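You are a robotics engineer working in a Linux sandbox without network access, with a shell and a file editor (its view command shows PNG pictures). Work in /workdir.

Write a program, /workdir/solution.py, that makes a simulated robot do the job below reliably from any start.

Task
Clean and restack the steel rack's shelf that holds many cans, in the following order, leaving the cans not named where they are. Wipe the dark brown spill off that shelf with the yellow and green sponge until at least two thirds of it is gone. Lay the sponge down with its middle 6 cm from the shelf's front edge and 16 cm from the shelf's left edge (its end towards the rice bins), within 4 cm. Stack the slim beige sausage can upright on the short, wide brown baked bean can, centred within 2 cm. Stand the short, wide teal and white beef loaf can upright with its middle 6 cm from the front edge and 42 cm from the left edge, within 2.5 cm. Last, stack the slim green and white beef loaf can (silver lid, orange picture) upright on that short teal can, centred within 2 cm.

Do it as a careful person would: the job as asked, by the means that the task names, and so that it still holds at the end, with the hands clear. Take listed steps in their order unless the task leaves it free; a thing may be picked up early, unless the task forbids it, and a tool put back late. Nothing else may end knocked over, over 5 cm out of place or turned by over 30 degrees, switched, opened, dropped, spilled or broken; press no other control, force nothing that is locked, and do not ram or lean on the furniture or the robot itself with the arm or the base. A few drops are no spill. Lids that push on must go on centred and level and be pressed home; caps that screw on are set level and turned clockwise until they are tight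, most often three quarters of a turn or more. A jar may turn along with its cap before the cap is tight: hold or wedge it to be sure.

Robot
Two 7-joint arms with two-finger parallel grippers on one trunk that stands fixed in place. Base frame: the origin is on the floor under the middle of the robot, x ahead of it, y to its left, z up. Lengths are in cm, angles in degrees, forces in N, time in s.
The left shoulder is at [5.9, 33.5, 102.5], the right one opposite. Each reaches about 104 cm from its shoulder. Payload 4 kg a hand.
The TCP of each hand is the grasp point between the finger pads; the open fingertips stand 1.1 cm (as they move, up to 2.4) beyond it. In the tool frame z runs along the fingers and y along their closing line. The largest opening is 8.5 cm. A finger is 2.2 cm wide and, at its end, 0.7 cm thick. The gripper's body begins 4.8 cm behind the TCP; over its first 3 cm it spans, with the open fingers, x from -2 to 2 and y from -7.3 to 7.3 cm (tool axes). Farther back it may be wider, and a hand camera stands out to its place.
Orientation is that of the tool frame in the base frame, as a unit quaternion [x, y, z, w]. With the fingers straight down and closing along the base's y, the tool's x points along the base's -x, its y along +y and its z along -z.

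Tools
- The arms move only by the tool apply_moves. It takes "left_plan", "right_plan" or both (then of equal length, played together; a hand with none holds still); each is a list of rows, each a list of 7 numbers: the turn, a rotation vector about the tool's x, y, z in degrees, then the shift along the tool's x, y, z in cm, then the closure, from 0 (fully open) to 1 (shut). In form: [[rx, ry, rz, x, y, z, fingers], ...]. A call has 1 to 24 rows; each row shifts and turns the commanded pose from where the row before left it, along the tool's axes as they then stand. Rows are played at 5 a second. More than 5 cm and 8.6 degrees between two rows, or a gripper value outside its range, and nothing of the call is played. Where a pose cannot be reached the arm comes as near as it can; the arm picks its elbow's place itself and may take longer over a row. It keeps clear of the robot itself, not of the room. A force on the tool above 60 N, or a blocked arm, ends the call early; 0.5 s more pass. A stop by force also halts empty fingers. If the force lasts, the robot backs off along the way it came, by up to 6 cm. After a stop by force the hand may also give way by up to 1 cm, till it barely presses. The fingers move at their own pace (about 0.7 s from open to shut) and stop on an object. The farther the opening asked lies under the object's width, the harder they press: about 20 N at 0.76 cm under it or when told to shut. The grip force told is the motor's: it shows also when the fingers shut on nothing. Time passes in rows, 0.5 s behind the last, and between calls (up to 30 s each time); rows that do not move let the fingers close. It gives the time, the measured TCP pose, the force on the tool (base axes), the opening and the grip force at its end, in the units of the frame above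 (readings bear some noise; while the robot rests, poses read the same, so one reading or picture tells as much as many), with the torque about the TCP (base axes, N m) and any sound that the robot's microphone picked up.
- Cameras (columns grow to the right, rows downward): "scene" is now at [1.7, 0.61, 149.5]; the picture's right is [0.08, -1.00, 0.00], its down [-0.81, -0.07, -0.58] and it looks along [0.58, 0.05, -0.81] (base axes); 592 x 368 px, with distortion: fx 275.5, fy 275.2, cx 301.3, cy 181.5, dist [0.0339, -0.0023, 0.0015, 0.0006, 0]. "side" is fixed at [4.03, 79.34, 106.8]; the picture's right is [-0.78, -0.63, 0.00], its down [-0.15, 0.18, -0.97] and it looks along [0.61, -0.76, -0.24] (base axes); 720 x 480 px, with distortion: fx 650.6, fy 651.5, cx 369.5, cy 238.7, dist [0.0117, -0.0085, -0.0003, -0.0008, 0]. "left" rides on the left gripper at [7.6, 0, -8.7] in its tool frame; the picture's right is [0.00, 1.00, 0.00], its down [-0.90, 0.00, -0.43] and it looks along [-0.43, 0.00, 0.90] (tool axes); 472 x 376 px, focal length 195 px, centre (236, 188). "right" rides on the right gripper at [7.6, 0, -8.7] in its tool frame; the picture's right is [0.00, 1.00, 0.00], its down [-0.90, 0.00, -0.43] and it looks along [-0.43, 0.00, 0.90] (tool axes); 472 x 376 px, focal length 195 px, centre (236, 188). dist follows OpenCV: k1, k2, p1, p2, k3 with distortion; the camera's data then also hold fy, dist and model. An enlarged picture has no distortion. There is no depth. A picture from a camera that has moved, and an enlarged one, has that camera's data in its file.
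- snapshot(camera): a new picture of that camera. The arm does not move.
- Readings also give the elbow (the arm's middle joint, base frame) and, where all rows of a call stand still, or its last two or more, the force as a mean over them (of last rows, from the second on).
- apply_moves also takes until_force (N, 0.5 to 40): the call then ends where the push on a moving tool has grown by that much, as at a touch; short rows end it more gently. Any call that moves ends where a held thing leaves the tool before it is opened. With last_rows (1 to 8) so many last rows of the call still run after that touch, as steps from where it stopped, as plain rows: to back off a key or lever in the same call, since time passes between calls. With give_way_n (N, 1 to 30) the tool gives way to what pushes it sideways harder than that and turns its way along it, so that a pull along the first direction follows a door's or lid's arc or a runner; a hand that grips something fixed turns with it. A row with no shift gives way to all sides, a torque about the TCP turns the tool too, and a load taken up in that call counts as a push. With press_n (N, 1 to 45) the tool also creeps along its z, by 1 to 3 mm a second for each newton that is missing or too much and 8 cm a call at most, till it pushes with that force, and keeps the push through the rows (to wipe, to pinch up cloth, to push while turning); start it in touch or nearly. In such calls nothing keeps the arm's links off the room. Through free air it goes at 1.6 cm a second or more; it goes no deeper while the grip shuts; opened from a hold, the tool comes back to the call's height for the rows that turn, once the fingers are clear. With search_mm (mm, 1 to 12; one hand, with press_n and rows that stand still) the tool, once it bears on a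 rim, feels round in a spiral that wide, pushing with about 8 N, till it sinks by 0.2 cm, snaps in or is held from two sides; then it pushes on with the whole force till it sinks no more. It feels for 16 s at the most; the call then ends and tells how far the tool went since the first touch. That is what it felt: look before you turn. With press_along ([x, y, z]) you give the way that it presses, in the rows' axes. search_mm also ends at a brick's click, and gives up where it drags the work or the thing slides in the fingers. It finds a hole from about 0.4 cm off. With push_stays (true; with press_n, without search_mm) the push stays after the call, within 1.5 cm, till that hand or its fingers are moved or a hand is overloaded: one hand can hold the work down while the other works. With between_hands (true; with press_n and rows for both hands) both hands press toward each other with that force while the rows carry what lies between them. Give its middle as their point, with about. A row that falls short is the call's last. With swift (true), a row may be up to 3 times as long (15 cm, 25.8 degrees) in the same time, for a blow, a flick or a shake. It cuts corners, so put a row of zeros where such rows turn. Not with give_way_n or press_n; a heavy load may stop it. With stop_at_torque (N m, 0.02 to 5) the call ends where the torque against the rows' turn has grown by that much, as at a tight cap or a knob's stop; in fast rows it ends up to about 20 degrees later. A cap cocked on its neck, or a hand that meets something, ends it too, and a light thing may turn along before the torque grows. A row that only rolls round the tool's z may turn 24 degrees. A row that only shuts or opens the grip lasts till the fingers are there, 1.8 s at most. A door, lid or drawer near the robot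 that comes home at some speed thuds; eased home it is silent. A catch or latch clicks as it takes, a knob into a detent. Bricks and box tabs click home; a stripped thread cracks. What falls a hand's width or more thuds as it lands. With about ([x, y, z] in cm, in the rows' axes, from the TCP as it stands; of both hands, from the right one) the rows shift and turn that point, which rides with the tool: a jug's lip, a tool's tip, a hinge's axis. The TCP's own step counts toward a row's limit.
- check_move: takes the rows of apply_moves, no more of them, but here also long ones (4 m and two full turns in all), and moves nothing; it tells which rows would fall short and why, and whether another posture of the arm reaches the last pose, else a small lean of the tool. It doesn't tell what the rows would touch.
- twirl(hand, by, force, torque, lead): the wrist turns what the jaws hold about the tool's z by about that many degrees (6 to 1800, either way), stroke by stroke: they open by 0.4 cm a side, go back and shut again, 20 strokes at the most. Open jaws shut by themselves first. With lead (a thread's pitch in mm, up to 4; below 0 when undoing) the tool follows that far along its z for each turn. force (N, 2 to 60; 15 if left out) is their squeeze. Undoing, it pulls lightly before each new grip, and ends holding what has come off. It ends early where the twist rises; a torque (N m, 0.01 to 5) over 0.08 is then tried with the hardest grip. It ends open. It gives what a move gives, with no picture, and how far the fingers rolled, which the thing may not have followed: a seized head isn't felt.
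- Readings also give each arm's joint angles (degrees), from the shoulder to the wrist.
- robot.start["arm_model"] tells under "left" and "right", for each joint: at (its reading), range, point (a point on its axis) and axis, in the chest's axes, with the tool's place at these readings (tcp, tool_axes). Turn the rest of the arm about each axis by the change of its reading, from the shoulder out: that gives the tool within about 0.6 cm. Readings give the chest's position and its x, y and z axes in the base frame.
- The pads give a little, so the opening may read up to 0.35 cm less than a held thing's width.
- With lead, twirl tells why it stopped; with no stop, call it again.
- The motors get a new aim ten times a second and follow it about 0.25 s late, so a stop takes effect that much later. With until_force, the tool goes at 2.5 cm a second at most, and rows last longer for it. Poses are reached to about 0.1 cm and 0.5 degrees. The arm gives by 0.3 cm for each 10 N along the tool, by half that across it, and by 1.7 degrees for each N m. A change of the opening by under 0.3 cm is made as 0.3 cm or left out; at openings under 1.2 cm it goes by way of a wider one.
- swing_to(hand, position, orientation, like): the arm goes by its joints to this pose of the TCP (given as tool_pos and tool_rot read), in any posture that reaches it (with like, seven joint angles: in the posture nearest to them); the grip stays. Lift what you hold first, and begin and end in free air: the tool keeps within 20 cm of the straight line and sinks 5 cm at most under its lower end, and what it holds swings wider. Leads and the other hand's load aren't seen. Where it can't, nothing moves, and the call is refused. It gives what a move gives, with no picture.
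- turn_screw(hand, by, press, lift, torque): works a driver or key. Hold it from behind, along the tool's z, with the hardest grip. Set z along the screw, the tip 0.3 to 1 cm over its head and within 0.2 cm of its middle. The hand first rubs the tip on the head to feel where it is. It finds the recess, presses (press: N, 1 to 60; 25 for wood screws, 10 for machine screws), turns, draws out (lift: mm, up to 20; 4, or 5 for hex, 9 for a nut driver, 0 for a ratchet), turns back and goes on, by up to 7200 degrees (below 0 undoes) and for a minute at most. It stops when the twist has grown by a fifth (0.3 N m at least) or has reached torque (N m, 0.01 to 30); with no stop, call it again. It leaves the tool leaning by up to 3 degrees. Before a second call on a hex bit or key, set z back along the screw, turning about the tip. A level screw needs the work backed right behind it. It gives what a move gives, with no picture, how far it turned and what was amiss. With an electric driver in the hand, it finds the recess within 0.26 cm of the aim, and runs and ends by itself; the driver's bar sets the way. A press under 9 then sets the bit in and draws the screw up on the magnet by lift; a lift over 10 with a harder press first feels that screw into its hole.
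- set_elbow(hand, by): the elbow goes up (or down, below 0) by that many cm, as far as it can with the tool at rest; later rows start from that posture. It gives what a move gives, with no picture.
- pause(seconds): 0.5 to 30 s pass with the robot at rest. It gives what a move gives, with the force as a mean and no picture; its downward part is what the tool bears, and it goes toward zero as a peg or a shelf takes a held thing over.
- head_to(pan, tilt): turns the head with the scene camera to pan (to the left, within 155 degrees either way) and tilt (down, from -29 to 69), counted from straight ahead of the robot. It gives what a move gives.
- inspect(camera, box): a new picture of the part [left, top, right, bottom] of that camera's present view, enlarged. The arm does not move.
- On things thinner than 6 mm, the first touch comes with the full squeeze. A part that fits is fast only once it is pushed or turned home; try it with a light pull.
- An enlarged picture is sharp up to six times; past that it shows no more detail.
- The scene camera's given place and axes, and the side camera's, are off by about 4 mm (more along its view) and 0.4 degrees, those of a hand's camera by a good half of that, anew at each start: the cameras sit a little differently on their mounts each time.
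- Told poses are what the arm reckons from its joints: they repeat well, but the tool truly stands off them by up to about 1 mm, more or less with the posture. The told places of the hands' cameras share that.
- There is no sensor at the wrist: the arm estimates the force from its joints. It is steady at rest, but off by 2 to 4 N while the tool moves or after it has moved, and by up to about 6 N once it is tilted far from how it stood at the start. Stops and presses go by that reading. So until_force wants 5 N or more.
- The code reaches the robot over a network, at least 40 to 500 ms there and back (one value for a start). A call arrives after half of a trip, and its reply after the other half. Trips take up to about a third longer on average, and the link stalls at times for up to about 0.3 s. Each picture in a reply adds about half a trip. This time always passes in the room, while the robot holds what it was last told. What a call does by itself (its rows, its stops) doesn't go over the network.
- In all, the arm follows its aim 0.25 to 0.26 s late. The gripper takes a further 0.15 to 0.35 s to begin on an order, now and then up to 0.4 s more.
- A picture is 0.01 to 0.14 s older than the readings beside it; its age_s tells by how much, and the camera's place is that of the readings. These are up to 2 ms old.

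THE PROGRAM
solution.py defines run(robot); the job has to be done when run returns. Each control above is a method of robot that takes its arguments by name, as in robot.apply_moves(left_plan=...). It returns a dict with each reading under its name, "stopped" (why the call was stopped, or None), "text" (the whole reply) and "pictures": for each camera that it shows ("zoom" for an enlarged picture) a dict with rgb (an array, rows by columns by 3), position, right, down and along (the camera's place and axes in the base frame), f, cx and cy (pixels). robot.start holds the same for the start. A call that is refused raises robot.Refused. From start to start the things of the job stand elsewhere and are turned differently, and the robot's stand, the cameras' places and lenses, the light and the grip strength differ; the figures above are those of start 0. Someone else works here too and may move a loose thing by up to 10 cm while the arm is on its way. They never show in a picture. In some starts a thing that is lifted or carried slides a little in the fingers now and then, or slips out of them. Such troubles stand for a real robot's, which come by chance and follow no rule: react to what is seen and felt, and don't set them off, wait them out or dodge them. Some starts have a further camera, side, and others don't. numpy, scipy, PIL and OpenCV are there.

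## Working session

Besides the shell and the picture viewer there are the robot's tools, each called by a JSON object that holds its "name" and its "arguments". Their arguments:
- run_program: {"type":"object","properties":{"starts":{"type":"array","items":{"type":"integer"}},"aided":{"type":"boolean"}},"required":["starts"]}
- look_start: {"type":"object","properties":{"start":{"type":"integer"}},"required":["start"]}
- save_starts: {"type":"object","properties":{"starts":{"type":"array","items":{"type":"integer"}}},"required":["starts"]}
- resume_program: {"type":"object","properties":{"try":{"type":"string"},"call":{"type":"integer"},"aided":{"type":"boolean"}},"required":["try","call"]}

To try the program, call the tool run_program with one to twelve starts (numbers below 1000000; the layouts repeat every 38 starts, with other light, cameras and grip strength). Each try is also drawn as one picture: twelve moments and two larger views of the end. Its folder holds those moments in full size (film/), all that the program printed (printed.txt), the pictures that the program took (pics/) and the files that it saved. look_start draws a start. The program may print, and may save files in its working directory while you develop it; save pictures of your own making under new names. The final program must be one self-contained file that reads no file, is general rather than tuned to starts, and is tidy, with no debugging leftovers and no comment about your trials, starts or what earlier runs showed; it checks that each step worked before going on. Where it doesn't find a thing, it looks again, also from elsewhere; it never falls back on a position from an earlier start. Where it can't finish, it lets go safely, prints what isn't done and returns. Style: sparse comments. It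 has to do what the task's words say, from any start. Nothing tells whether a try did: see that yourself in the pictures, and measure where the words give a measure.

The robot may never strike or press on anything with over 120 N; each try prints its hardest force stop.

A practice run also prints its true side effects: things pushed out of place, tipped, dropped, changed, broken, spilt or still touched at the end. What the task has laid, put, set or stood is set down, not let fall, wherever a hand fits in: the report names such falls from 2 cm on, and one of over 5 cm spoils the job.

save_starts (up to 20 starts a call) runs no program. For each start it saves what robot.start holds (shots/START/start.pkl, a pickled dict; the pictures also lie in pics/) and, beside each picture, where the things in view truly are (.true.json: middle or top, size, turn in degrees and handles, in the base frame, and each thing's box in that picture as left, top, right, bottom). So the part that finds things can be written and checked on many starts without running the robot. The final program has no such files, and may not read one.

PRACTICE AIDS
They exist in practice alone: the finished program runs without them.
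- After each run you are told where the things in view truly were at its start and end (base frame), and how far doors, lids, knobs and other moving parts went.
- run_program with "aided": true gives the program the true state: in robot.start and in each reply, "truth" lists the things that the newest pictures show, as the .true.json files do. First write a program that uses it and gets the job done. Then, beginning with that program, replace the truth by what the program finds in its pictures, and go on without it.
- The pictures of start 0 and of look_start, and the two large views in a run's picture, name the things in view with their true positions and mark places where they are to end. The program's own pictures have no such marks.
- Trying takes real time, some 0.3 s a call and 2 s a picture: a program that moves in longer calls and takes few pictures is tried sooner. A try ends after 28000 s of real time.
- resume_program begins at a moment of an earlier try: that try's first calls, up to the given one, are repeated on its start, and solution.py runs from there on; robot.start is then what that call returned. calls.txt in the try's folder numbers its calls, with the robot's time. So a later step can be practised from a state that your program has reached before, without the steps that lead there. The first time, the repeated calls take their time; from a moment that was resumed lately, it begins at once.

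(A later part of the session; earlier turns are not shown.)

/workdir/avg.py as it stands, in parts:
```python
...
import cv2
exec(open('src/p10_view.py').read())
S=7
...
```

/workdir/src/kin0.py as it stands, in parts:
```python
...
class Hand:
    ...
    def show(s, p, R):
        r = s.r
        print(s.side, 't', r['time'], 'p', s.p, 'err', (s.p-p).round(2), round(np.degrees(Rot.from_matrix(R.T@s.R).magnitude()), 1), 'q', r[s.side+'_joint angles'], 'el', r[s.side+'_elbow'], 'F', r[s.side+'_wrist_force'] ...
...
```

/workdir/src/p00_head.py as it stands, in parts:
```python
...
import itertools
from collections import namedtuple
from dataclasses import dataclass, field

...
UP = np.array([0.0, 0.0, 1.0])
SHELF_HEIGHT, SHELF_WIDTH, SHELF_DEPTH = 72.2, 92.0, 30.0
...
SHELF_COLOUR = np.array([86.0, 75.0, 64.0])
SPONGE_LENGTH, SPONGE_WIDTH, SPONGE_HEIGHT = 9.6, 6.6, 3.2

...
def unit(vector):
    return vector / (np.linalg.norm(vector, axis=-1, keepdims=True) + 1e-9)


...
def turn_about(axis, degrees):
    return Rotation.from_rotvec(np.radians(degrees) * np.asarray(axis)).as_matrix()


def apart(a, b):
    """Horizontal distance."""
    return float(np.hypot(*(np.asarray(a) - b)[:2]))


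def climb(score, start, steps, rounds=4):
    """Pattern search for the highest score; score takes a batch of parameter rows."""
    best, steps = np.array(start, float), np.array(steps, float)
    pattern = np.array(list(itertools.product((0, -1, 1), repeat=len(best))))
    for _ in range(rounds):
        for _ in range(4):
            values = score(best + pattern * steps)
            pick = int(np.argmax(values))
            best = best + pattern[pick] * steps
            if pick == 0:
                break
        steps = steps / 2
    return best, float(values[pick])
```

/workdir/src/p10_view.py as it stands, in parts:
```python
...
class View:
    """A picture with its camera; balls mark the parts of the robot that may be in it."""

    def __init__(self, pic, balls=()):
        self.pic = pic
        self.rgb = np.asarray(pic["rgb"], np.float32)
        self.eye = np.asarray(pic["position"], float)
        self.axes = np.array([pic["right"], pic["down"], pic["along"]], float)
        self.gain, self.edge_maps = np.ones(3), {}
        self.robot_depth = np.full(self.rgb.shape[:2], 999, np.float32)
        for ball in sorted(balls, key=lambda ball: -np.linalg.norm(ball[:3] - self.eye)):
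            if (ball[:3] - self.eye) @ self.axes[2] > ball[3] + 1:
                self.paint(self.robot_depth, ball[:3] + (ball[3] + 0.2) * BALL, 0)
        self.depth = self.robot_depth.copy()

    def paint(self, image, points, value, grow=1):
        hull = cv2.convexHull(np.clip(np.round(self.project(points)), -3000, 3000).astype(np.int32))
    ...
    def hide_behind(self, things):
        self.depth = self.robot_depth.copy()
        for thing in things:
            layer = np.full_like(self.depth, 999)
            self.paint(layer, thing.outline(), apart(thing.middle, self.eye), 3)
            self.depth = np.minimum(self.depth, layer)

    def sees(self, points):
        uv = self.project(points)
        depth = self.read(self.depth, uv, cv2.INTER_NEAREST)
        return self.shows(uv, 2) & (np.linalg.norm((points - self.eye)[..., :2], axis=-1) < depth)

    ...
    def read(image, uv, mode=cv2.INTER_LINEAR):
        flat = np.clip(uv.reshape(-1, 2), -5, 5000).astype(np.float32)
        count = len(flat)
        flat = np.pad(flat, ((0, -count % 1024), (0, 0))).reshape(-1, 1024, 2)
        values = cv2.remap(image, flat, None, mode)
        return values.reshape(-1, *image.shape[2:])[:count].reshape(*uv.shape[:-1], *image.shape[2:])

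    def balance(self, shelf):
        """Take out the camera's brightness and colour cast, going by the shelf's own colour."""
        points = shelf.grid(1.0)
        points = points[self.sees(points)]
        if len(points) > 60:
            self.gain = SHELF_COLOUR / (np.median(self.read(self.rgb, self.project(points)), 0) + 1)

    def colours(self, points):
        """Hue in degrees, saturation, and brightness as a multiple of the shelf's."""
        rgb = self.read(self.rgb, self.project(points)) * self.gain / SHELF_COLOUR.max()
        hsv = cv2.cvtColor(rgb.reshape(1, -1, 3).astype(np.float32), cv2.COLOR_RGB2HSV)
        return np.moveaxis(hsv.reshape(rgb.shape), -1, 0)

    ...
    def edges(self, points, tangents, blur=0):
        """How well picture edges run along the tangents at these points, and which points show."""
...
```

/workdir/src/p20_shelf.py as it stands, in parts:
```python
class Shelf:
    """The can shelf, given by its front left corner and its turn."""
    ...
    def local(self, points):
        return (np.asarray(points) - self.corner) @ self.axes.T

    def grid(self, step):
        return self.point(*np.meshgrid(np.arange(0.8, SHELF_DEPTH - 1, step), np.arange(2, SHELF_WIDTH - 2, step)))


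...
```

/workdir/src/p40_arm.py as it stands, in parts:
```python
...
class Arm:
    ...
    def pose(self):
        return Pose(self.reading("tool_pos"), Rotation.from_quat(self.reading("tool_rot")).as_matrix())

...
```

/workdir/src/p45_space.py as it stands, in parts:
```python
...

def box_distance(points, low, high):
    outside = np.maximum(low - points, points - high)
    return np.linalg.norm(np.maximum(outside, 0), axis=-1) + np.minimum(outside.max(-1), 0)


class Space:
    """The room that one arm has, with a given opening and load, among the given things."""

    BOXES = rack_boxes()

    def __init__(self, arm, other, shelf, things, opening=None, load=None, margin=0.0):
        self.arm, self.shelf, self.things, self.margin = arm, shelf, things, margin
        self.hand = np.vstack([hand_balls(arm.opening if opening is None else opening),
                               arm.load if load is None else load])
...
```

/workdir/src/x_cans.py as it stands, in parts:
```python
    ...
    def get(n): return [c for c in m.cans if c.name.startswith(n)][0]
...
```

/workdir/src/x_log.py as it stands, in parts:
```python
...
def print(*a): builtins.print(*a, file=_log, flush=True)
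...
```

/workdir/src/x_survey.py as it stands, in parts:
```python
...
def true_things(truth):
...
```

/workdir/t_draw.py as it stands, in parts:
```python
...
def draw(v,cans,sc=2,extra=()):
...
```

View /workdir/v/b.png

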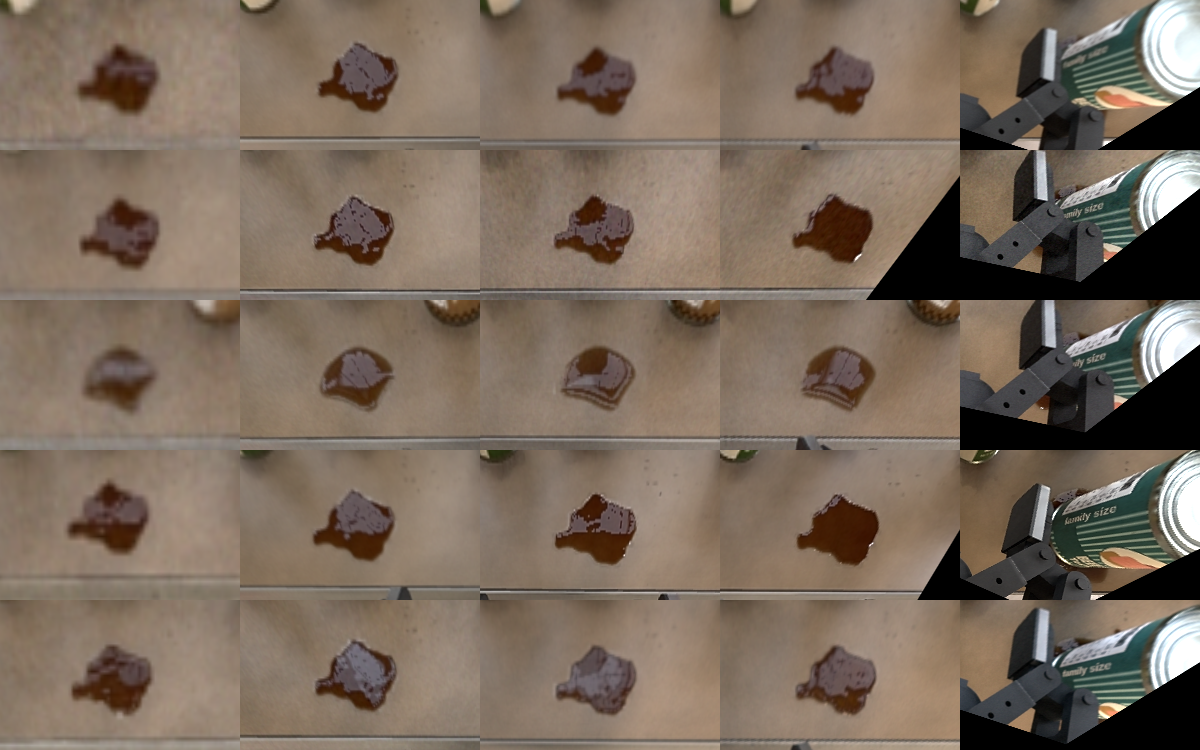

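View /workdir/v/a.png

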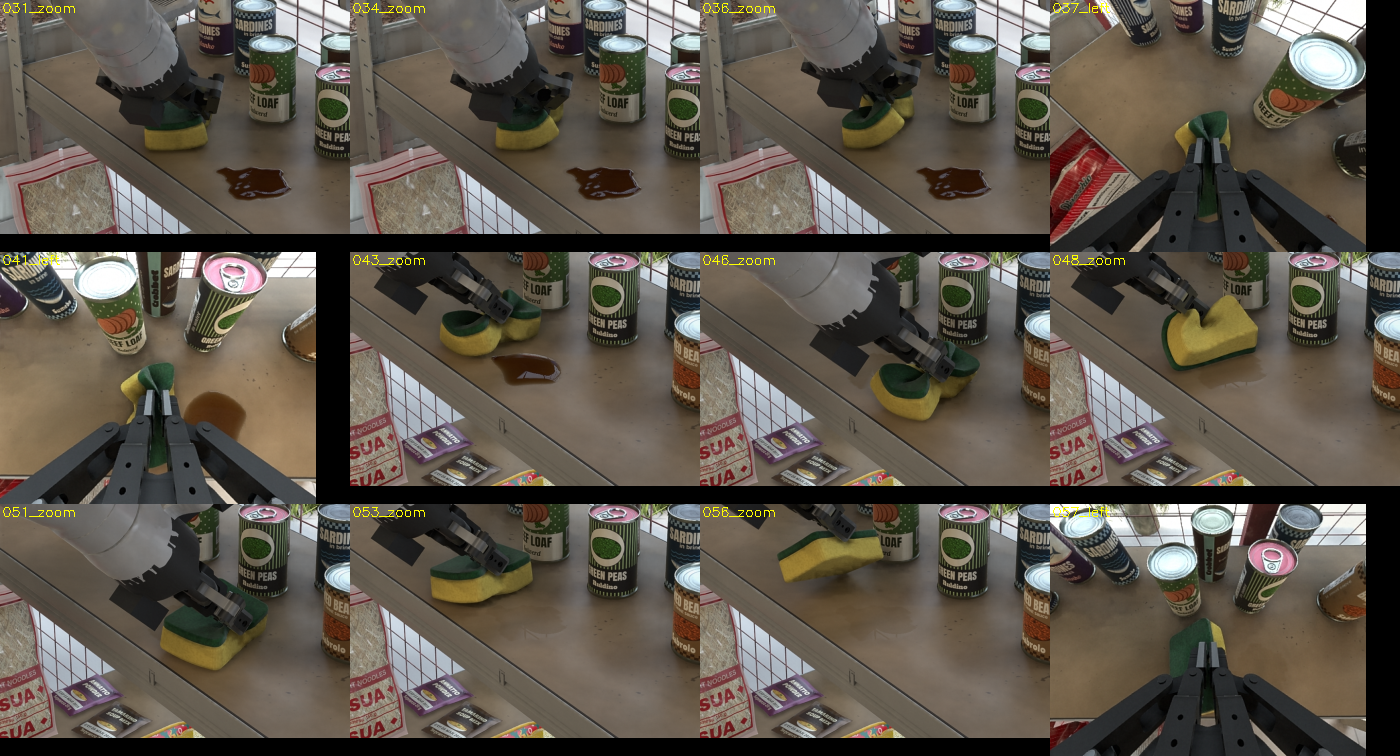

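```bash
cd /workdir; cat > src/p25_things.py <<'E'


@dataclass(eq=False)
class Can:
    middle: np.ndarray
    radius: float
    height: float
    axis: np.ndarray = field(default_factory=UP.copy)
    name: str = ""
    match: float = 0.0
    label: Counter = field(default_factory=Counter)

    @property
    def size(self):
        return self.radius, self.height

    @property
    def foot(self):
        return self.middle - self.axis * self.height / 2

    @property
    def top(self):
        return self.middle + self.axis * self.height / 2

    def distance(self, points):
        offset = points - self.middle
        along = offset @ self.axis
        radial = np.sqrt(np.maximum((offset * offset).sum(-1) - along ** 2, 0)) - self.radius
        along = np.abs(along) - self.height / 2
        return np.hypot(np.maximum(radial, 0), np.maximum(along, 0)) + np.minimum(np.maximum(radial, along), 0)

    def overlaps(self, other):
        return (apart(self.middle, other.middle) < self.radius + other.radius - 0.8
                and abs(self.middle[2] - other.middle[2]) < 4)

    def outline(self):
        first = unit(np.cross(self.axis, (0.6, 0.64, 0.48)))
        angles = np.radians(np.arange(0, 360, 22.5))[:, None]
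        ring = self.radius * (np.cos(angles) * first + np.sin(angles) * np.cross(self.axis, first))
        return np.vstack([centre + ring for centre in (self.foot, self.middle, self.top)])

    def carried(self, start, end):
        turn = end.R @ start.R.T
        return replace(self, middle=end.p + turn @ (self.middle - start.p), axis=turn @ self.axis)


@dataclass(eq=False)
class Block:
    middle: np.ndarray
    yaw: float
    size: tuple = SPONGE_SIZE
    name, axis = "sponge", UP

    @property
    def foot(self):
        return self.middle - UP * self.size[2] / 2

    def distance(self, points):
        half = np.array(self.size) / 2
        return box_distance((points - self.middle) @ turn_about(UP, self.yaw), -half, half)

    def outline(self):
        rim = [(x, y, z) for x in np.linspace(-1, 1, 5) for y in np.linspace(-1, 1, 4) for z in (-1, 1)
               if max(abs(x), abs(y)) == 1]
        return self.middle + np.array(rim) * self.size / 2 @ turn_about(UP, self.yaw).T

    def carried(self, start, end):
        return Block(end.p + end.R @ start.R.T @ (self.middle - start.p), self.yaw + end.heading - start.heading)


def box_distance(points, low, high):
    outside = np.maximum(low - points, points - high)
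    return np.linalg.norm(np.maximum(outside, 0), axis=-1) + np.minimum(outside.max(-1), 0)
E
cat > src/p30_cans.py <<'E'


SLIM, WIDE, FLAT = (2.7, 8.8), (3.45, 7.65), (2.8, 5.8)
CAN_SIZES = {SAUSAGE: SLIM, GREEN: SLIM, BEANS: (3.4, 7.5), TEAL: (3.5, 7.8)}
NEW_CAN_MATCH, KNOWN_CAN_MATCH = 0.40, 0.27


def can_edges(view, middles, axes, size, blur):
    """Sum of the edge matches along the outlines of cans, and the count of outline points that show."""
    radius, height = size
    middles, axes = middles[:, None], np.broadcast_to(axes, middles.shape)[:, None]
    to_eye = view.eye - middles
    rise = (to_eye * axes).sum(-1, keepdims=True)
    flat = to_eye - rise * axes
    front, cosine = unit(flat), np.minimum(radius / (np.linalg.norm(flat, axis=-1, keepdims=True) + 1e-6), 1)
    side = np.cross(axes, front)
    end = np.where(rise >= 0, 1, -1) * axes * (height / 2 - 0.1)
    parts = []
    for centre, angles in ((middles + end, np.arange(-171, 180, 18)), (middles - end, np.linspace(-68, 68, 9))):
        cos, sin = np.cos(np.radians(angles))[:, None], np.sin(np.radians(angles))[:, None]
        facing = (cos > cosine) | (np.abs(rise) > height / 2)
        parts.append((centre + radius * (cos * front + sin * side), cos * side - sin * front, facing))
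    for sign in (-1, 1):
        flank = (radius - 0.06) * (cosine * front + sign * np.sqrt(1 - cosine ** 2) * side)
        points = middles + flank + axes * height * np.linspace(-0.4, 0.4, 6)[:, None]
        parts.append((points, np.broadcast_to(axes, points.shape), np.ones((*points.shape[:2], 1), bool)))
    points, tangents, facing = (np.concatenate(part, 1) for part in zip(*parts))
    match, shown = view.edges(points, tangents, blur)
    return (np.maximum(match, -0.15) * facing[..., 0]).sum(1), (shown & facing[..., 0]).sum(1)


def can_match(views, middles, size, axes=UP, blur=0):
    sums, counts = np.sum([can_edges(view, middles, axes, size, blur) for view in views], 0)
    return sums / np.maximum(counts + 3, 24)


def in_plain_sight(views, can):
    return any(can_edges(view, can.middle[None], can.axis, can.size, 0)[1][0] >= 25
               for view in views if np.linalg.norm(view.eye - can.middle) < 42)


def label_points(view, can):
    """Points on the side of a can that faces the camera, in rows from its foot to its top."""
    side = unit(np.cross(can.axis, view.eye - can.middle))
    angles = np.radians(np.linspace(-58, 58, 19))[:, None]
    ring = can.radius * (np.cos(angles) * np.cross(side, can.axis) + np.sin(angles) * side)
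    return can.middle + ring + can.axis * can.height * np.linspace(-0.42, 0.42, 15)[:, None, None]


def bare_share(views, can):
    """How much of the lower part of a supposed can is just bare shelf."""
    bare = count = 0
    for view in views:
        points = label_points(view, can)[:5]
        hue, saturation, value = view.colours(points)
        shown = view.sees(points)
        bare += (shown & between(hue, 12, 48) & between(saturation, 0.1, 0.36) & between(value, 0.6, 1.45)).sum()
        count += shown.sum()
    return bare / (count + 10)


def rate_can(views, can):
    can.match = can_match(views, can.middle[None], can.size, can.axis)[0] - 0.4 * max(bare_share(views, can) - 0.5, 0)
    return can


def fit_standing(views, middle, size, step=0.4):
    def score(rows):
        return can_match(views, np.column_stack([rows, np.full(len(rows), middle[2])]), size)

    return rate_can(views, Can(np.array([*climb(score, middle[:2], (step, step), 3)[0], middle[2]]), *size))


def refit_standing(views, can):
    nudges = np.arange(-1.2, 1.21, 0.15)
    middles = can.middle + np.dstack(np.meshgrid(nudges, nudges, 0)).reshape(-1, 3)
    return fit_standing(views, middles[np.argmax(can_match(views, middles, can.size, blur=0.8))], can.size, 0.1)


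def standing_candidates(views, feet, size, count):
    """The best fits of a can of that size on a grid of foot points."""
    middles = feet + UP * size[1] / 2
    scores = can_match(views, middles.reshape(-1, 3), size, blur=1.5).reshape(feet.shape[:2]).astype(np.float32)
    peaks = (scores >= cv2.dilate(scores, np.ones((3, 3)))) & (scores > 0.1)
    return [fit_standing(views, middle, size) for middle in middles[peaks][np.argsort(-scores[peaks])[:count]]]


def track_cans(views, shelf, known):
    """The cans after a new look: those that show, and the known ones whose places could not be seen."""
    def hide(cans):
        for view in views:
            view.hide_behind(cans)

    hide([])
    sources = {refit_standing(views, can): can for can in known}
    candidates = [*sources, *(can for size, count in ((SLIM, 45), (WIDE, 15), (FLAT, 10))
                              for can in standing_candidates(views, shelf.grid(0.6), size, count))]
    unseen, found = [can for can in known if not in_plain_sight(views, can)], []

    def margin(can):
        return can.match - (NEW_CAN_MATCH - 0.08 * (can in sources))

    while candidates:
        best = max(candidates, key=margin)
        if margin(best) < 0:
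            break
        can = sources.get(best) or next((can for can in unseen if can.overlaps(best)), best)
        if best in sources and in_plain_sight(views, best):
            can.middle = best.middle
        candidates = [other for other in candidates if not (other.overlaps(can) or other is best)]
        can.match = best.match
        found.append(can)
        hide(found)
        for other in candidates:
            rate_can(views, other)
    for can in known:
        if can not in found and not any(map(can.overlaps, found)):
            hide([other for other in found + unseen if other is not can])
            if not in_plain_sight(views, can) or refit_standing(views, can).match > KNOWN_CAN_MATCH:
                can.match = 0.0
                found.append(can)
    hide(found)
    return found


def read_label(view, can):
    """Add to the can's counts of label points that speak for each name."""
    points = label_points(view, can)
    hue, saturation, value = view.colours(points)
    shown = view.sees(points)
    green = between(hue, 65, 150) & (saturation > 0.3)
    orange = between(hue, 5, 28) & (saturation > 0.55) & (value > 1)
    black_foot = (value < 0.6) & ~(green & (saturation > 0.45)) & (np.arange(len(points)) < 5)[:, None]
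    votes = {SAUSAGE: between(hue, 26, 50) & between(saturation, 0.3, 0.65) & (value > 1),
             GREEN: 1.0 * green + 0.5 * orange - 2.0 * black_foot,
             BEANS: between(hue, 10, 45) & (saturation > 0.45),
             TEAL: between(hue, 120, 200) & (saturation > 0.15),
             "points": shown}
    can.label.update({name: float((vote * shown).sum()) for name, vote in votes.items()})


def likeness(can, name):
    return can.label[name] / (can.label["points"] + 20) * (abs(can.height - CAN_SIZES[name][1]) < 0.5)


def fit_held(views, can, pose):
    """Where a held can is now: it may have slid along the pads or swung about the line between them."""
    ahead = np.cross(can.axis, pose.R[:, 1])

    def placed(rows):
        turns = Rotation.from_rotvec(np.radians(rows[:, 2:]) * pose.R[:, 1])
        tops = can.top + rows[:, :1] * can.axis + rows[:, 1:2] * ahead
        axes = turns.apply(can.axis)
        return tops - axes * can.height / 2, axes

    def score(rows, blur=1.0):
        middles, axes = placed(rows)
        return can_match(views, middles, can.size, axes, blur) - np.linalg.norm(rows * (0.02, 0.03, 0.003), axis=1)

    rows = np.array(list(itertools.product(np.arange(-4, 1.1, 0.25), np.arange(-2.5, 2.6, 0.25), range(-30, 31, 6))))
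    fits = [climb(score, rows[i], (0.12, 0.12, 2), 2) for i in np.argsort(-score(rows, 2.0))[:6]]
    row, match = max(fits, key=lambda fit: fit[1])
    middles, axes = placed(row[None])
    return replace(can, middle=middles[0], axis=axes[0], match=match)
E
cat > src/p35_sponge.py <<'E'


def sponge_faces():
    """Points on the sponge's top and sides, their outward directions and whether they are green."""
    half = np.array(SPONGE_SIZE) / 2
    spots = [(x, y, 1, 0, 0, 1) for x in np.linspace(-0.98, 0.98, 20) for y in np.linspace(-0.97, 0.97, 14)]
    for side, z in itertools.product((-1, 1), (-0.9, -0.6, -0.3, 0, 0.3, 0.75)):
        spots += [(x, side, z, 0, side, 0) for x in np.linspace(-0.97, 0.97, 16)]
        spots += [(side, y, z, side, 0, 0) for y in np.linspace(-0.95, 0.95, 11)]
    spots = np.array(spots)
    return spots[:, :3] * half, spots[:, 3:], spots[:, 2] > 0.5


def sponge_colours(view, points):
    hue, saturation, value = view.colours(points)
    return (between(hue, 105, 165) & (saturation > 0.13) & between(value, 0.3, 1.4),
            between(hue, 36, 62) & (saturation > 0.42) & (value > 0.5))


def sponge_match(views, rows, faces):
    """For sponges given as (x, y, yaw): the share of their faces in view that has the right colour."""
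    turns = Rotation.from_euler("z", rows[:, 2:], degrees=True).as_matrix().transpose(0, 2, 1)
    middles = np.column_stack([rows[:, :2], np.full(len(rows), SHELF_HEIGHT + SPONGE_SIZE[2] / 2)])
    points, outward = middles[:, None] + faces[0] @ turns, faces[1] @ turns
    right = count = 0
    for view in views:
        weights = np.maximum((unit(view.eye - points) * outward).sum(-1), 0) * view.sees(points)
        right += (weights * np.where(faces[2], *sponge_colours(view, points))).sum(1)
        count += weights.sum(1)
    return right / np.maximum(count + 0.01 * len(faces[0]), 0.2 * len(faces[0]))


def find_sponge(views, shelf):
    tops = shelf.grid(1.0) + UP * SPONGE_SIZE[2]
    greenness = sum(cv2.blur(1.0 * (sponge_colours(view, tops)[0] & view.sees(tops)), (5, 5)) for view in views)
    places = tops.reshape(-1, 3)[np.argsort(-greenness.ravel())[:120]]
    rows = np.array([(x, y, yaw) for x, y, _ in places for yaw in range(-90, 90, 15)])
    faces = sponge_faces()
    coarse = sponge_match(views, rows, [part[::5] for part in faces])
    fits = [climb(lambda batch: sponge_match(views, batch, faces), rows[i], (0.5, 0.5, 6), 3)
            for i in np.argsort(-coarse)[:4]]
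    (x, y, yaw), match = max(fits, key=lambda fit: fit[1])
    return Block(np.array([x, y, SHELF_HEIGHT + SPONGE_SIZE[2] / 2]), yaw), match


SPILL_CELL = 0.25


def stains(views, shelf, things):
    """The cells of the shelf's grid that look stained, and those that show at all."""
    cells = shelf.grid(SPILL_CELL)
    free = np.all([thing.distance(cells) > 0.6 for thing in things], 0)
    stained = shown = 0
    for view in views:
        hue, saturation, value = view.colours(cells)
        seen = view.sees(cells) & free
        bare = cv2.blur(1.0 * seen * np.clip(value, 0.7, 1.4), (71, 71)) / (cv2.blur(1.0 * seen, (71, 71)) + 1e-6)
        brown, glossy = (hue < 40) & (saturation > 0.42), (hue < 14) | (hue > 280)
        stained += seen & between(value / (bare + 1e-6), 0.25, 0.88) & (brown | glossy)
        shown += seen
    mask = ((stained > 0) & (2 * stained >= shown)).astype(np.uint8)
    mask = cv2.morphologyEx(cv2.medianBlur(mask, 3), cv2.MORPH_OPEN, np.ones((4, 4), np.uint8))
    return mask > 0, shown > 0


def find_spill(views, shelf, things):
    """The cells of the largest stain, or None."""
    mask = cv2.morphologyEx(stains(views, shelf, things)[0].astype(np.uint8), cv2.MORPH_CLOSE, np.ones((5, 5)))
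    count, labels, stats, _ = cv2.connectedComponentsWithStats(mask)
    areas = stats[1:, cv2.CC_STAT_AREA] * SPILL_CELL ** 2
    return labels == 1 + np.argmax(areas) if count > 1 and areas.max() > 8 else None
E
python - <<'E'
p='src/p00_head.py'; s=open(p).read()
s=s.replace("import namedtuple","import Counter, namedtuple").replace("dataclass, field","dataclass, field, replace")
s=s.replace("SPONGE_LENGTH, SPONGE_WIDTH, SPONGE_HEIGHT = 9.6, 6.6, 3.2",'SPONGE_SIZE = (9.0, 6.0, 3.2)\nSAUSAGE, BEANS, TEAL, GREEN = "sausage can", "baked bean can", "teal beef loaf can", "green beef loaf can"')
s=s.replace('''def climb(''','''def between(values, low, high):
    return (values > low) & (values < high)


def climb(''')
open(p,'w').write(s)
p='src/p45_space.py'; s=open(p).read()
a=s.index('def box_distance'); b=s.index('class Space'); s=s[:a]+s[b:]
open(p,'w').write(s)
p='src/p10_view.py'; s=open(p).read()
s=s.replace('''    """A picture with its camera; balls mark the parts of the robot that may be in it."""

    def __init__(self, pic, balls=()):''','''    """A picture with its camera; the balls and the cargo mark the robot and what it holds."""

    def __init__(self, pic, balls=(), cargo=()):''')
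s=s.replace('''        self.depth = self.robot_depth.copy()

    def paint''','''        self.hide_behind(cargo)
        self.robot_depth = self.depth

    def paint''')
s=s.replace('''        for thing in things:
            layer = np.full_like(self.depth, 999)
            self.paint(layer, thing.outline(), apart(thing.middle, self.eye), 3)
            self.depth = np.minimum(self.depth, layer)
''','''        for thing in things:
            if (thing.middle - self.eye) @ self.axes[2] > 3:
                layer = np.full_like(self.depth, 999)
                self.paint(layer, thing.outline(), apart(thing.middle, self.eye), 3)
                self.depth = np.minimum(self.depth, layer)
''')
open(p,'w').write(s)
E
cat > t_cans.py <<'E'
import sys,time,glob,pickle
for f in ('p00_head','p10_view','p20_shelf','p25_things','p30_cans','p35_sponge','p40_arm','p45_space','x_survey'): exec(open(f'src/{f}.py').read())
np.set_printoptions(precision=2,suppress=True,linewidth=200)
TN={SAUSAGE:'sausage',BEANS:'baked',TEAL:'family',GREEN:'small'}
def near(c,cans):
    t=min(cans,key=lambda t:np.linalg.norm(t.middle-c.middle)); e=np.linalg.norm(t.middle-c.middle)
    return t if e<1.5 and abs(t.height-c.height)<.5 else None
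if __name__=='__main__':
  NEW_CAN_MATCH=0.3
  TP=[];FP=[];ER=[];LK={n:([],[]) for n in TN}; SP=[]; SN=[]
  for f in sys.argv[1:]:
    D=pickle.load(open(f+'/rec.pkl','rb')); r=D['rec']; top=D['top']; sh=Shelf(top[0]-15,top[1]+46)
    groups=[r[1:5]]+[[x] for x in r[1:] if x['tag'] in('','standoff')]
    for gi,g in enumerate(groups):
        V=[View(x['pic'],x['balls']) for x in g]; t=time.time()
        for v in V: v.balance(sh)
        cans=[c for x in g for c in true_things(x['truth'])[0]]; sp=[s for x in g for s in [true_things(x['truth'])[1]] if s]
        F=track_cans(V,sh,[]); t1=time.time()-t; n=0
        for c in F:
            tc=near(c,cans)
            for v in V: read_label(v,c)
            if tc:
                n+=1;TP.append(c.match); 
                if len(V)==1 and in_plain_sight(V,c): ER.append((c.middle-tc.middle)@unit((tc.middle-V[0].eye)*(1,1,0)))
            else:
                FP.append(c.match)
                if c.match>.38: print('  fp',f[5:],gi,sh.local(c.middle),c.size,round(c.match,2),round(np.linalg.norm(V[0].eye-c.middle)))
            for nm in TN:
                if c.label['points']>80: LK[nm][0 if tc and tc.name.startswith(TN[nm]) else 1].append((round(likeness(c,nm),2),tc.name[:7] if tc else 'fp'))
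        b,m=find_sponge(V,sh)
        if sp and apart(b.middle,sp[0].middle)<2: SP.append((m,apart(b.middle,sp[0].middle),abs((b.yaw-sp[0].yaw+90)%180-90)))
        else: SN.append(m)
        if gi==0:
            for v in V: v.hide_behind(F+[b])
            S=find_spill(V,sh,F+[b]); print(f,n,round(t1,1),round(time.time()-t,1),'spill',S.sum()/16,sh.local(sh.grid(.25)[S]).mean(0))
  print('tp',np.percentile(TP,[1,5,10,25,50]),'fp',np.sort(FP)[::-1][:12],'err',np.percentile(ER,[0,10,50,90,100]))
  for nm in TN: print(nm,[a for a,_ in sorted(LK[nm][0])[:5]],sorted(LK[nm][1])[::-1][:4])
  print(np.array(sorted(SP)).T,np.sort(SN)[::-1][:8])
E
python t_cans.py runs/007_start{3,5} runs/008*
```

```text
  fp 007_start3 0 [15.8  7.7  4.4] (2.7, 8.8) 0.43 59
runs/007_start3 11 2.6 2.9 spill 33.0625 [ 6.17 42.38  0.  ]
  fp 007_start3 1 [21.9 26.1  2.9] (2.8, 5.8) 0.65 49
  fp 007_start3 1 [22.9 19.8  4.4] (2.7, 8.8) 0.7 54
  fp 007_start3 1 [28.9 45.2  2.9] (2.8, 5.8) 0.6 47
  fp 007_start3 2 [28.5  54.1   3.83] (3.45, 7.65) 0.49 48
  fp 007_start3 2 [19.4 70.3  4.4] (2.7, 8.8) 0.4 37
  fp 007_start3 3 [20.7 29.7  2.9] (2.8, 5.8) 0.58 40
  fp 007_start3 3 [13.  55.   4.4] (2.7, 8.8) 0.57 35
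  fp 007_start3 3 [23.  72.5  4.4] (2.7, 8.8) 0.55 52
  fp 007_start3 3 [21.9 12.   4.4] (2.7, 8.8) 0.54 48
  fp 007_start3 3 [12.7 71.6  2.9] (2.8, 5.8) 0.46 45
  fp 007_start3 3 [18.    4.1   3.83] (3.45, 7.65) 0.44 50
  fp 007_start3 3 [10.5   6.3   3.83] (3.45, 7.65) 0.41 44
  fp 007_start3 4 [15.7  7.8  4.4] (2.7, 8.8) 0.43 41
  fp 007_start3 4 [27.1 59.6  4.4] (2.7, 8.8) 0.4 52
  fp 007_start3 5 [19.1 30.5  2.9] (2.8, 5.8) 0.56 29
  fp 007_start3 5 [13.8 54.9  4.4] (2.7, 8.8) 0.53 28
  fp 007_start3 5 [22.5 72.   4.4] (2.7, 8.8) 0.52 45
  fp 007_start3 5 [ 4.2  67.8   3.83] (3.45, 7.65) 0.42 35
  fp 007_start3 6 [14.1 58.4  4.4] (2.7, 8.8) 0.6 19
  fp 007_start3 6 [12.7 75.3  4.4] (2.7, 8.8) 0.6 22
  fp 007_start3 6 [18.4 73.4  4.4] (2.7, 8.8) 0.38 25
  fp 007_start3 7 [29.3 45.6  4.4] (2.7, 8.8) 0.5 44
  fp 007_start3 7 [27.3  68.2   3.83] (3.45, 7.65) 0.4 30
  fp 007_start3 8 [17.5 57.   2.9] (2.8, 5.8) 0.47 33
  fp 007_start3 8 [11.5 34.5  4.4] (2.7, 8.8) 0.4 35
  fp 007_start3 8 [20.2 23.5  4.4] (2.7, 8.8) 0.38 48
  fp 007_start3 9 [23.5  10.1   3.83] (3.45, 7.65) 0.58 30
  fp 007_start3 9 [25.7  35.8   3.83] (3.45, 7.65) 0.5 29
  fp 007_start3 9 [25.  18.7  2.9] (2.8, 5.8) 0.49 28
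  fp 007_start3 9 [17.4 58.   2.9] (2.8, 5.8) 0.49 37
  fp 007_start3 9 [29.2 86.2  4.4] (2.7, 8.8) 0.45 66
runs/007_start5 12 2.4 2.8 spill 31.8125 [ 6.14 42.06  0.  ]
  fp 007_start5 1 [22.4 19.5  4.4] (2.7, 8.8) 0.7 54
  fp 007_start5 1 [22.3 72.4  4.4] (2.7, 8.8) 0.61 43
  fp 007_start5 2 [17.1 41.6  4.4] (2.7, 8.8) 0.67 51
  fp 007_start5 2 [23.8 46.2  4.4] (2.7, 8.8) 0.67 53
  fp 007_start5 2 [18.   66.4   3.83] (3.45, 7.65) 0.47 38
  fp 007_start5 3 [23.6 28.7  2.9] (2.8, 5.8) 0.62 43
  fp 007_start5 3 [24.2 42.1  2.9] (2.8, 5.8) 0.6 42
  fp 007_start5 3 [23.4 72.7  4.4] (2.7, 8.8) 0.6 53
  fp 007_start5 3 [ 3.3 14.5  4.4] (2.7, 8.8) 0.41 34
  fp 007_start5 4 [23.7 33.7  2.9] (2.8, 5.8) 0.66 46
  fp 007_start5 4 [24.  45.6  4.4] (2.7, 8.8) 0.67 51
  fp 007_start5 4 [23.4  4.4  2.9] (2.8, 5.8) 0.53 43
  fp 007_start5 4 [29.5 64.1  2.9] (2.8, 5.8) 0.39 68
  fp 007_start5 5 [25.  67.3  4.4] (2.7, 8.8) 0.44 39
  fp 007_start5 5 [ 4.8 68.8  4.4] (2.7, 8.8) 0.43 30
  fp 007_start5 5 [ 0.9 59.5  4.4] (2.7, 8.8) 0.43 22
  fp 007_start5 5 [26.2 39.8  4.4] (2.7, 8.8) 0.4 33
  fp 007_start5 6 [13.5 60.6  4.4] (2.7, 8.8) 0.57 20
  fp 007_start5 6 [24.8 54.8  4.4] (2.7, 8.8) 0.47 31
  fp 007_start5 6 [28.3 79.4  4.4] (2.7, 8.8) 0.39 35
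  fp 007_start5 6 [27.6 46.1  2.9] (2.8, 5.8) 0.38 37
  fp 007_start5 7 [26.8  73.    3.83] (3.45, 7.65) 0.66 29
  fp 007_start5 7 [24.  45.5  2.9] (2.8, 5.8) 0.48 41
  fp 007_start5 7 [27.2 49.9  4.4] (2.7, 8.8) 0.42 39
  fp 007_start5 7 [14.9 61.7  2.9] (2.8, 5.8) 0.4 24
  fp 007_start5 8 [27.6  51.9   3.83] (3.45, 7.65) 0.43 41
  fp 007_start5 9 [ 7.9 44.1  2.9] (2.8, 5.8) 0.6 22
runs/008_start20 12 2.6 2.9 spill 25.5625 [ 6.79 42.25  0.  ]
  fp 008_start20 1 [23.9 25.2  2.9] (2.8, 5.8) 0.6 51
  fp 008_start20 1 [22.8 19.6  4.4] (2.7, 8.8) 0.68 54
  fp 008_start20 1 [19.5  81.3   3.83] (3.45, 7.65) 0.46 45
  fp 008_start20 1 [19.1 22.6  4.4] (2.7, 8.8) 0.41 49
  fp 008_start20 2 [19.8 69.9  4.4] (2.7, 8.8) 0.46 37
  fp 008_start20 3 [24.3 28.4  2.9] (2.8, 5.8) 0.63 43
  fp 008_start20 3 [24.  73.7  4.4] (2.7, 8.8) 0.6 54
  fp 008_start20 3 [23.4 11.3  4.4] (2.7, 8.8) 0.59 49
  fp 008_start20 3 [15.6  1.9  2.9] (2.8, 5.8) 0.52 51
  fp 008_start20 4 [24.2 30.8  2.9] (2.8, 5.8) 0.66 42
  fp 008_start20 4 [27.8  35.    3.83] (3.45, 7.65) 0.5 45
  fp 008_start20 4 [ 6.2 10.9  4.4] (2.7, 8.8) 0.4 33
  fp 008_start20 5 [12.1 50.2  4.4] (2.7, 8.8) 0.61 28
  fp 008_start20 5 [ 3.2 65.8  4.4] (2.7, 8.8) 0.38 35
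  fp 008_start20 6 [12.9 75.1  4.4] (2.7, 8.8) 0.62 22
  fp 008_start20 6 [18.7 73.2  4.4] (2.7, 8.8) 0.44 25
  fp 008_start20 6 [17.4 51.2  2.9] (2.8, 5.8) 0.39 25
  fp 008_start20 6 [ 5.4 89.7  4.4] (2.7, 8.8) 0.4 31
  fp 008_start20 7 [24.1 46.   2.9] (2.8, 5.8) 0.46 41
  fp 008_start20 8 [19.9 14.1  2.9] (2.8, 5.8) 0.6 56
  fp 008_start20 8 [27.9 13.3  2.9] (2.8, 5.8) 0.57 61
  fp 008_start20 8 [24.2 17.3  2.9] (2.8, 5.8) 0.56 56
  fp 008_start20 8 [19.5 22.9  4.4] (2.7, 8.8) 0.48 48
  fp 008_start20 8 [16.6 33.8  4.4] (2.7, 8.8) 0.39 39
  fp 008_start20 9 [24.6  70.4   3.83] (3.45, 7.65) 0.51 49
  fp 008_start20 10 [ 7.5 43.   2.9] (2.8, 5.8) 0.47 27
  fp 008_start20 10 [28.6   8.4   3.83] (3.45, 7.65) 0.4 34
  fp 008_start20 10 [25.7 30.2  4.4] (2.7, 8.8) 0.39 29
runs/008_start25 12 2.5 2.9 spill 36.3125 [ 6.34 42.06  0.  ]
  fp 008_start25 1 [24.1 18.3  4.4] (2.7, 8.8) 0.66 54
  fp 008_start25 1 [20.7 22.1  4.4] (2.7, 8.8) 0.49 49
  fp 008_start25 2 [ 6.4  41.7   3.83] (3.45, 7.65) 0.49 39
  fp 008_start25 2 [24.2 34.4  4.4] (2.7, 8.8) 0.45 54
  fp 008_start25 3 [23.8 73.9  4.4] (2.7, 8.8) 0.67 52
  fp 008_start25 3 [ 4.6 13.8  4.4] (2.7, 8.8) 0.41 34
  fp 008_start25 4 [20.  34.   2.9] (2.8, 5.8) 0.67 40
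  fp 008_start25 4 [26.   36.9   3.83] (3.45, 7.65) 0.42 45
  fp 008_start25 4 [29.4 48.1  4.4] (2.7, 8.8) 0.42 53
  fp 008_start25 4 [28.4  60.4   3.83] (3.45, 7.65) 0.41 60
  fp 008_start25 5 [ 4.   68.    3.83] (3.45, 7.65) 0.45 35
  fp 008_start25 5 [ 0.4 53.8  4.4] (2.7, 8.8) 0.43 22
  fp 008_start25 6 [13.2 58.4  4.4] (2.7, 8.8) 0.69 19
  fp 008_start25 6 [12.9 75.3  4.4] (2.7, 8.8) 0.57 22
  fp 008_start25 6 [24.9 54.6  2.9] (2.8, 5.8) 0.38 30
  fp 008_start25 7 [13.  76.6  4.4] (2.7, 8.8) 0.56 17
  fp 008_start25 7 [17.6 78.1  2.9] (2.8, 5.8) 0.4 21
  fp 008_start25 8 [29.9 45.   2.9] (2.8, 5.8) 0.65 48
  fp 008_start25 8 [23.1 25.4  2.9] (2.8, 5.8) 0.59 49
  fp 008_start25 8 [28.9 13.7  2.9] (2.8, 5.8) 0.65 61
  fp 008_start25 8 [24.5 17.9  4.4] (2.7, 8.8) 0.55 54
  fp 008_start25 8 [17.8  5.   4.4] (2.7, 8.8) 0.55 60
  fp 008_start25 8 [24.5  9.5  4.4] (2.7, 8.8) 0.47 60
  fp 008_start25 8 [20.1 21.6  4.4] (2.7, 8.8) 0.45 49
  fp 008_start25 9 [24.  10.2  2.9] (2.8, 5.8) 0.59 30
  fp 008_start25 9 [26.9 90.5  4.4] (2.7, 8.8) 0.59 70
  fp 008_start25 9 [26.3 39.2  4.4] (2.7, 8.8) 0.4 30
  fp 008_start7 0 [24.1 86.8  2.9] (2.8, 5.8) 0.64 53
runs/008_start7 11 2.4 2.8 spill 32.625 [ 6.41 42.25  0.  ]
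  fp 008_start7 1 [23.4 18.9  4.4] (2.7, 8.8) 0.65 54
  fp 008_start7 2 [24.4 87.1  2.9] (2.8, 5.8) 0.62 49
  fp 008_start7 2 [28.6  52.5   3.83] (3.45, 7.65) 0.46 46
  fp 008_start7 2 [ 6.4 72.   4.4] (2.7, 8.8) 0.38 28
  fp 008_start7 3 [23.5 28.9  2.9] (2.8, 5.8) 0.65 42
  fp 008_start7 3 [23.2 73.2  4.4] (2.7, 8.8) 0.6 53
  fp 008_start7 3 [ 4.2  13.3   3.83] (3.45, 7.65) 0.38 35
  fp 008_start7 4 [23.5 31.1  2.9] (2.8, 5.8) 0.65 41
  fp 008_start7 4 [27.2  37.    3.83] (3.45, 7.65) 0.43 44
  fp 008_start7 5 [26.4 68.4  4.4] (2.7, 8.8) 0.4 45
  fp 008_start7 5 [ 4.2  68.5   3.83] (3.45, 7.65) 0.39 35
  fp 008_start7 6 [13.  75.4  4.4] (2.7, 8.8) 0.53 22
  fp 008_start7 7 [12.9 76.7  4.4] (2.7, 8.8) 0.55 17
  fp 008_start7 7 [27.9  64.7   3.83] (3.45, 7.65) 0.38 32
  fp 008_start7 8 [27.7  32.6   3.83] (3.45, 7.65) 0.58 45
  fp 008_start7 8 [20.9 22.5  4.4] (2.7, 8.8) 0.4 47
  fp 008_start7 8 [26.8 51.4  4.4] (2.7, 8.8) 0.39 37
tp [0.36 0.46 0.49 0.54 0.6 ] fp [0.7  0.7  0.69 0.68 0.67 0.67 0.67 0.67 0.67 0.66 0.66 0.66] err [-1.01 -0.63  0.13  0.61  0.86]
sausage can [0.17, 0.19, 0.19, 0.25, 0.26] [(0.49, 'fp'), (0.36, 'fp'), (0.34, 'fp'), (0.34, 'brine s')]
baked bean can [0.4, 0.42, 0.43, 0.43, 0.43] [(0.43, 'fp'), (0.19, 'fp'), (0.19, 'family '), (0.17, 'family ')]
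teal beef loaf can [0.14, 0.18, 0.19, 0.24, 0.28] [(0.52, 'fp'), (0.51, 'fp'), (0.48, 'fp'), (0.03, 'fp')]
green beef loaf can [0.13, 0.14, 0.18, 0.2, 0.2] [(0.47, 'fp'), (0.46, 'fp'), (0.24, 'fp'), (0.22, 'green p')]
[[ 0.59  0.61  0.92  0.93  0.93  0.94  0.94  0.94  0.94  0.95  0.95  0.95  0.95  0.96  0.97  0.98]
 [ 1.92  0.3   0.64  0.5   0.47  0.28  0.36  0.59  1.37  0.09  0.47  0.28  0.74  0.51  0.09  0.09]
 [87.29  3.93  0.22  0.22  2.31  0.45  2.19  0.29 89.78  0.45  0.81  0.45  0.29  0.29  0.93  0.93]] [0.44 0.34 0.33 0.32 0.27 0.27 0.25 0.23]
```

```bash
cd /workdir; cat > t_ov.py <<'E'
from t_draw import *
ims=[]
for f,tag,k in (('007_start5','standoff',0),('007_start5','standoff',1),('007_start5','around',1),('007_start5','hover',0),('007_start5','obs hover',0),('007_start3','hover',2)):
    D=pickle.load(open('runs/'+f+'/rec.pkl','rb')); x=[x for x in D['rec'] if x['tag']==tag][k]
    v=View(x['pic'],x['balls']); im=draw(v,true_things(x['truth'])[0],2); ims.append(im[0:560,220:724])
cv2.imwrite('v/a.png',np.vstack([np.hstack(ims[:3]),np.hstack(ims[3:])]))
E
python t_ov.py
```

```text
(no output)
```

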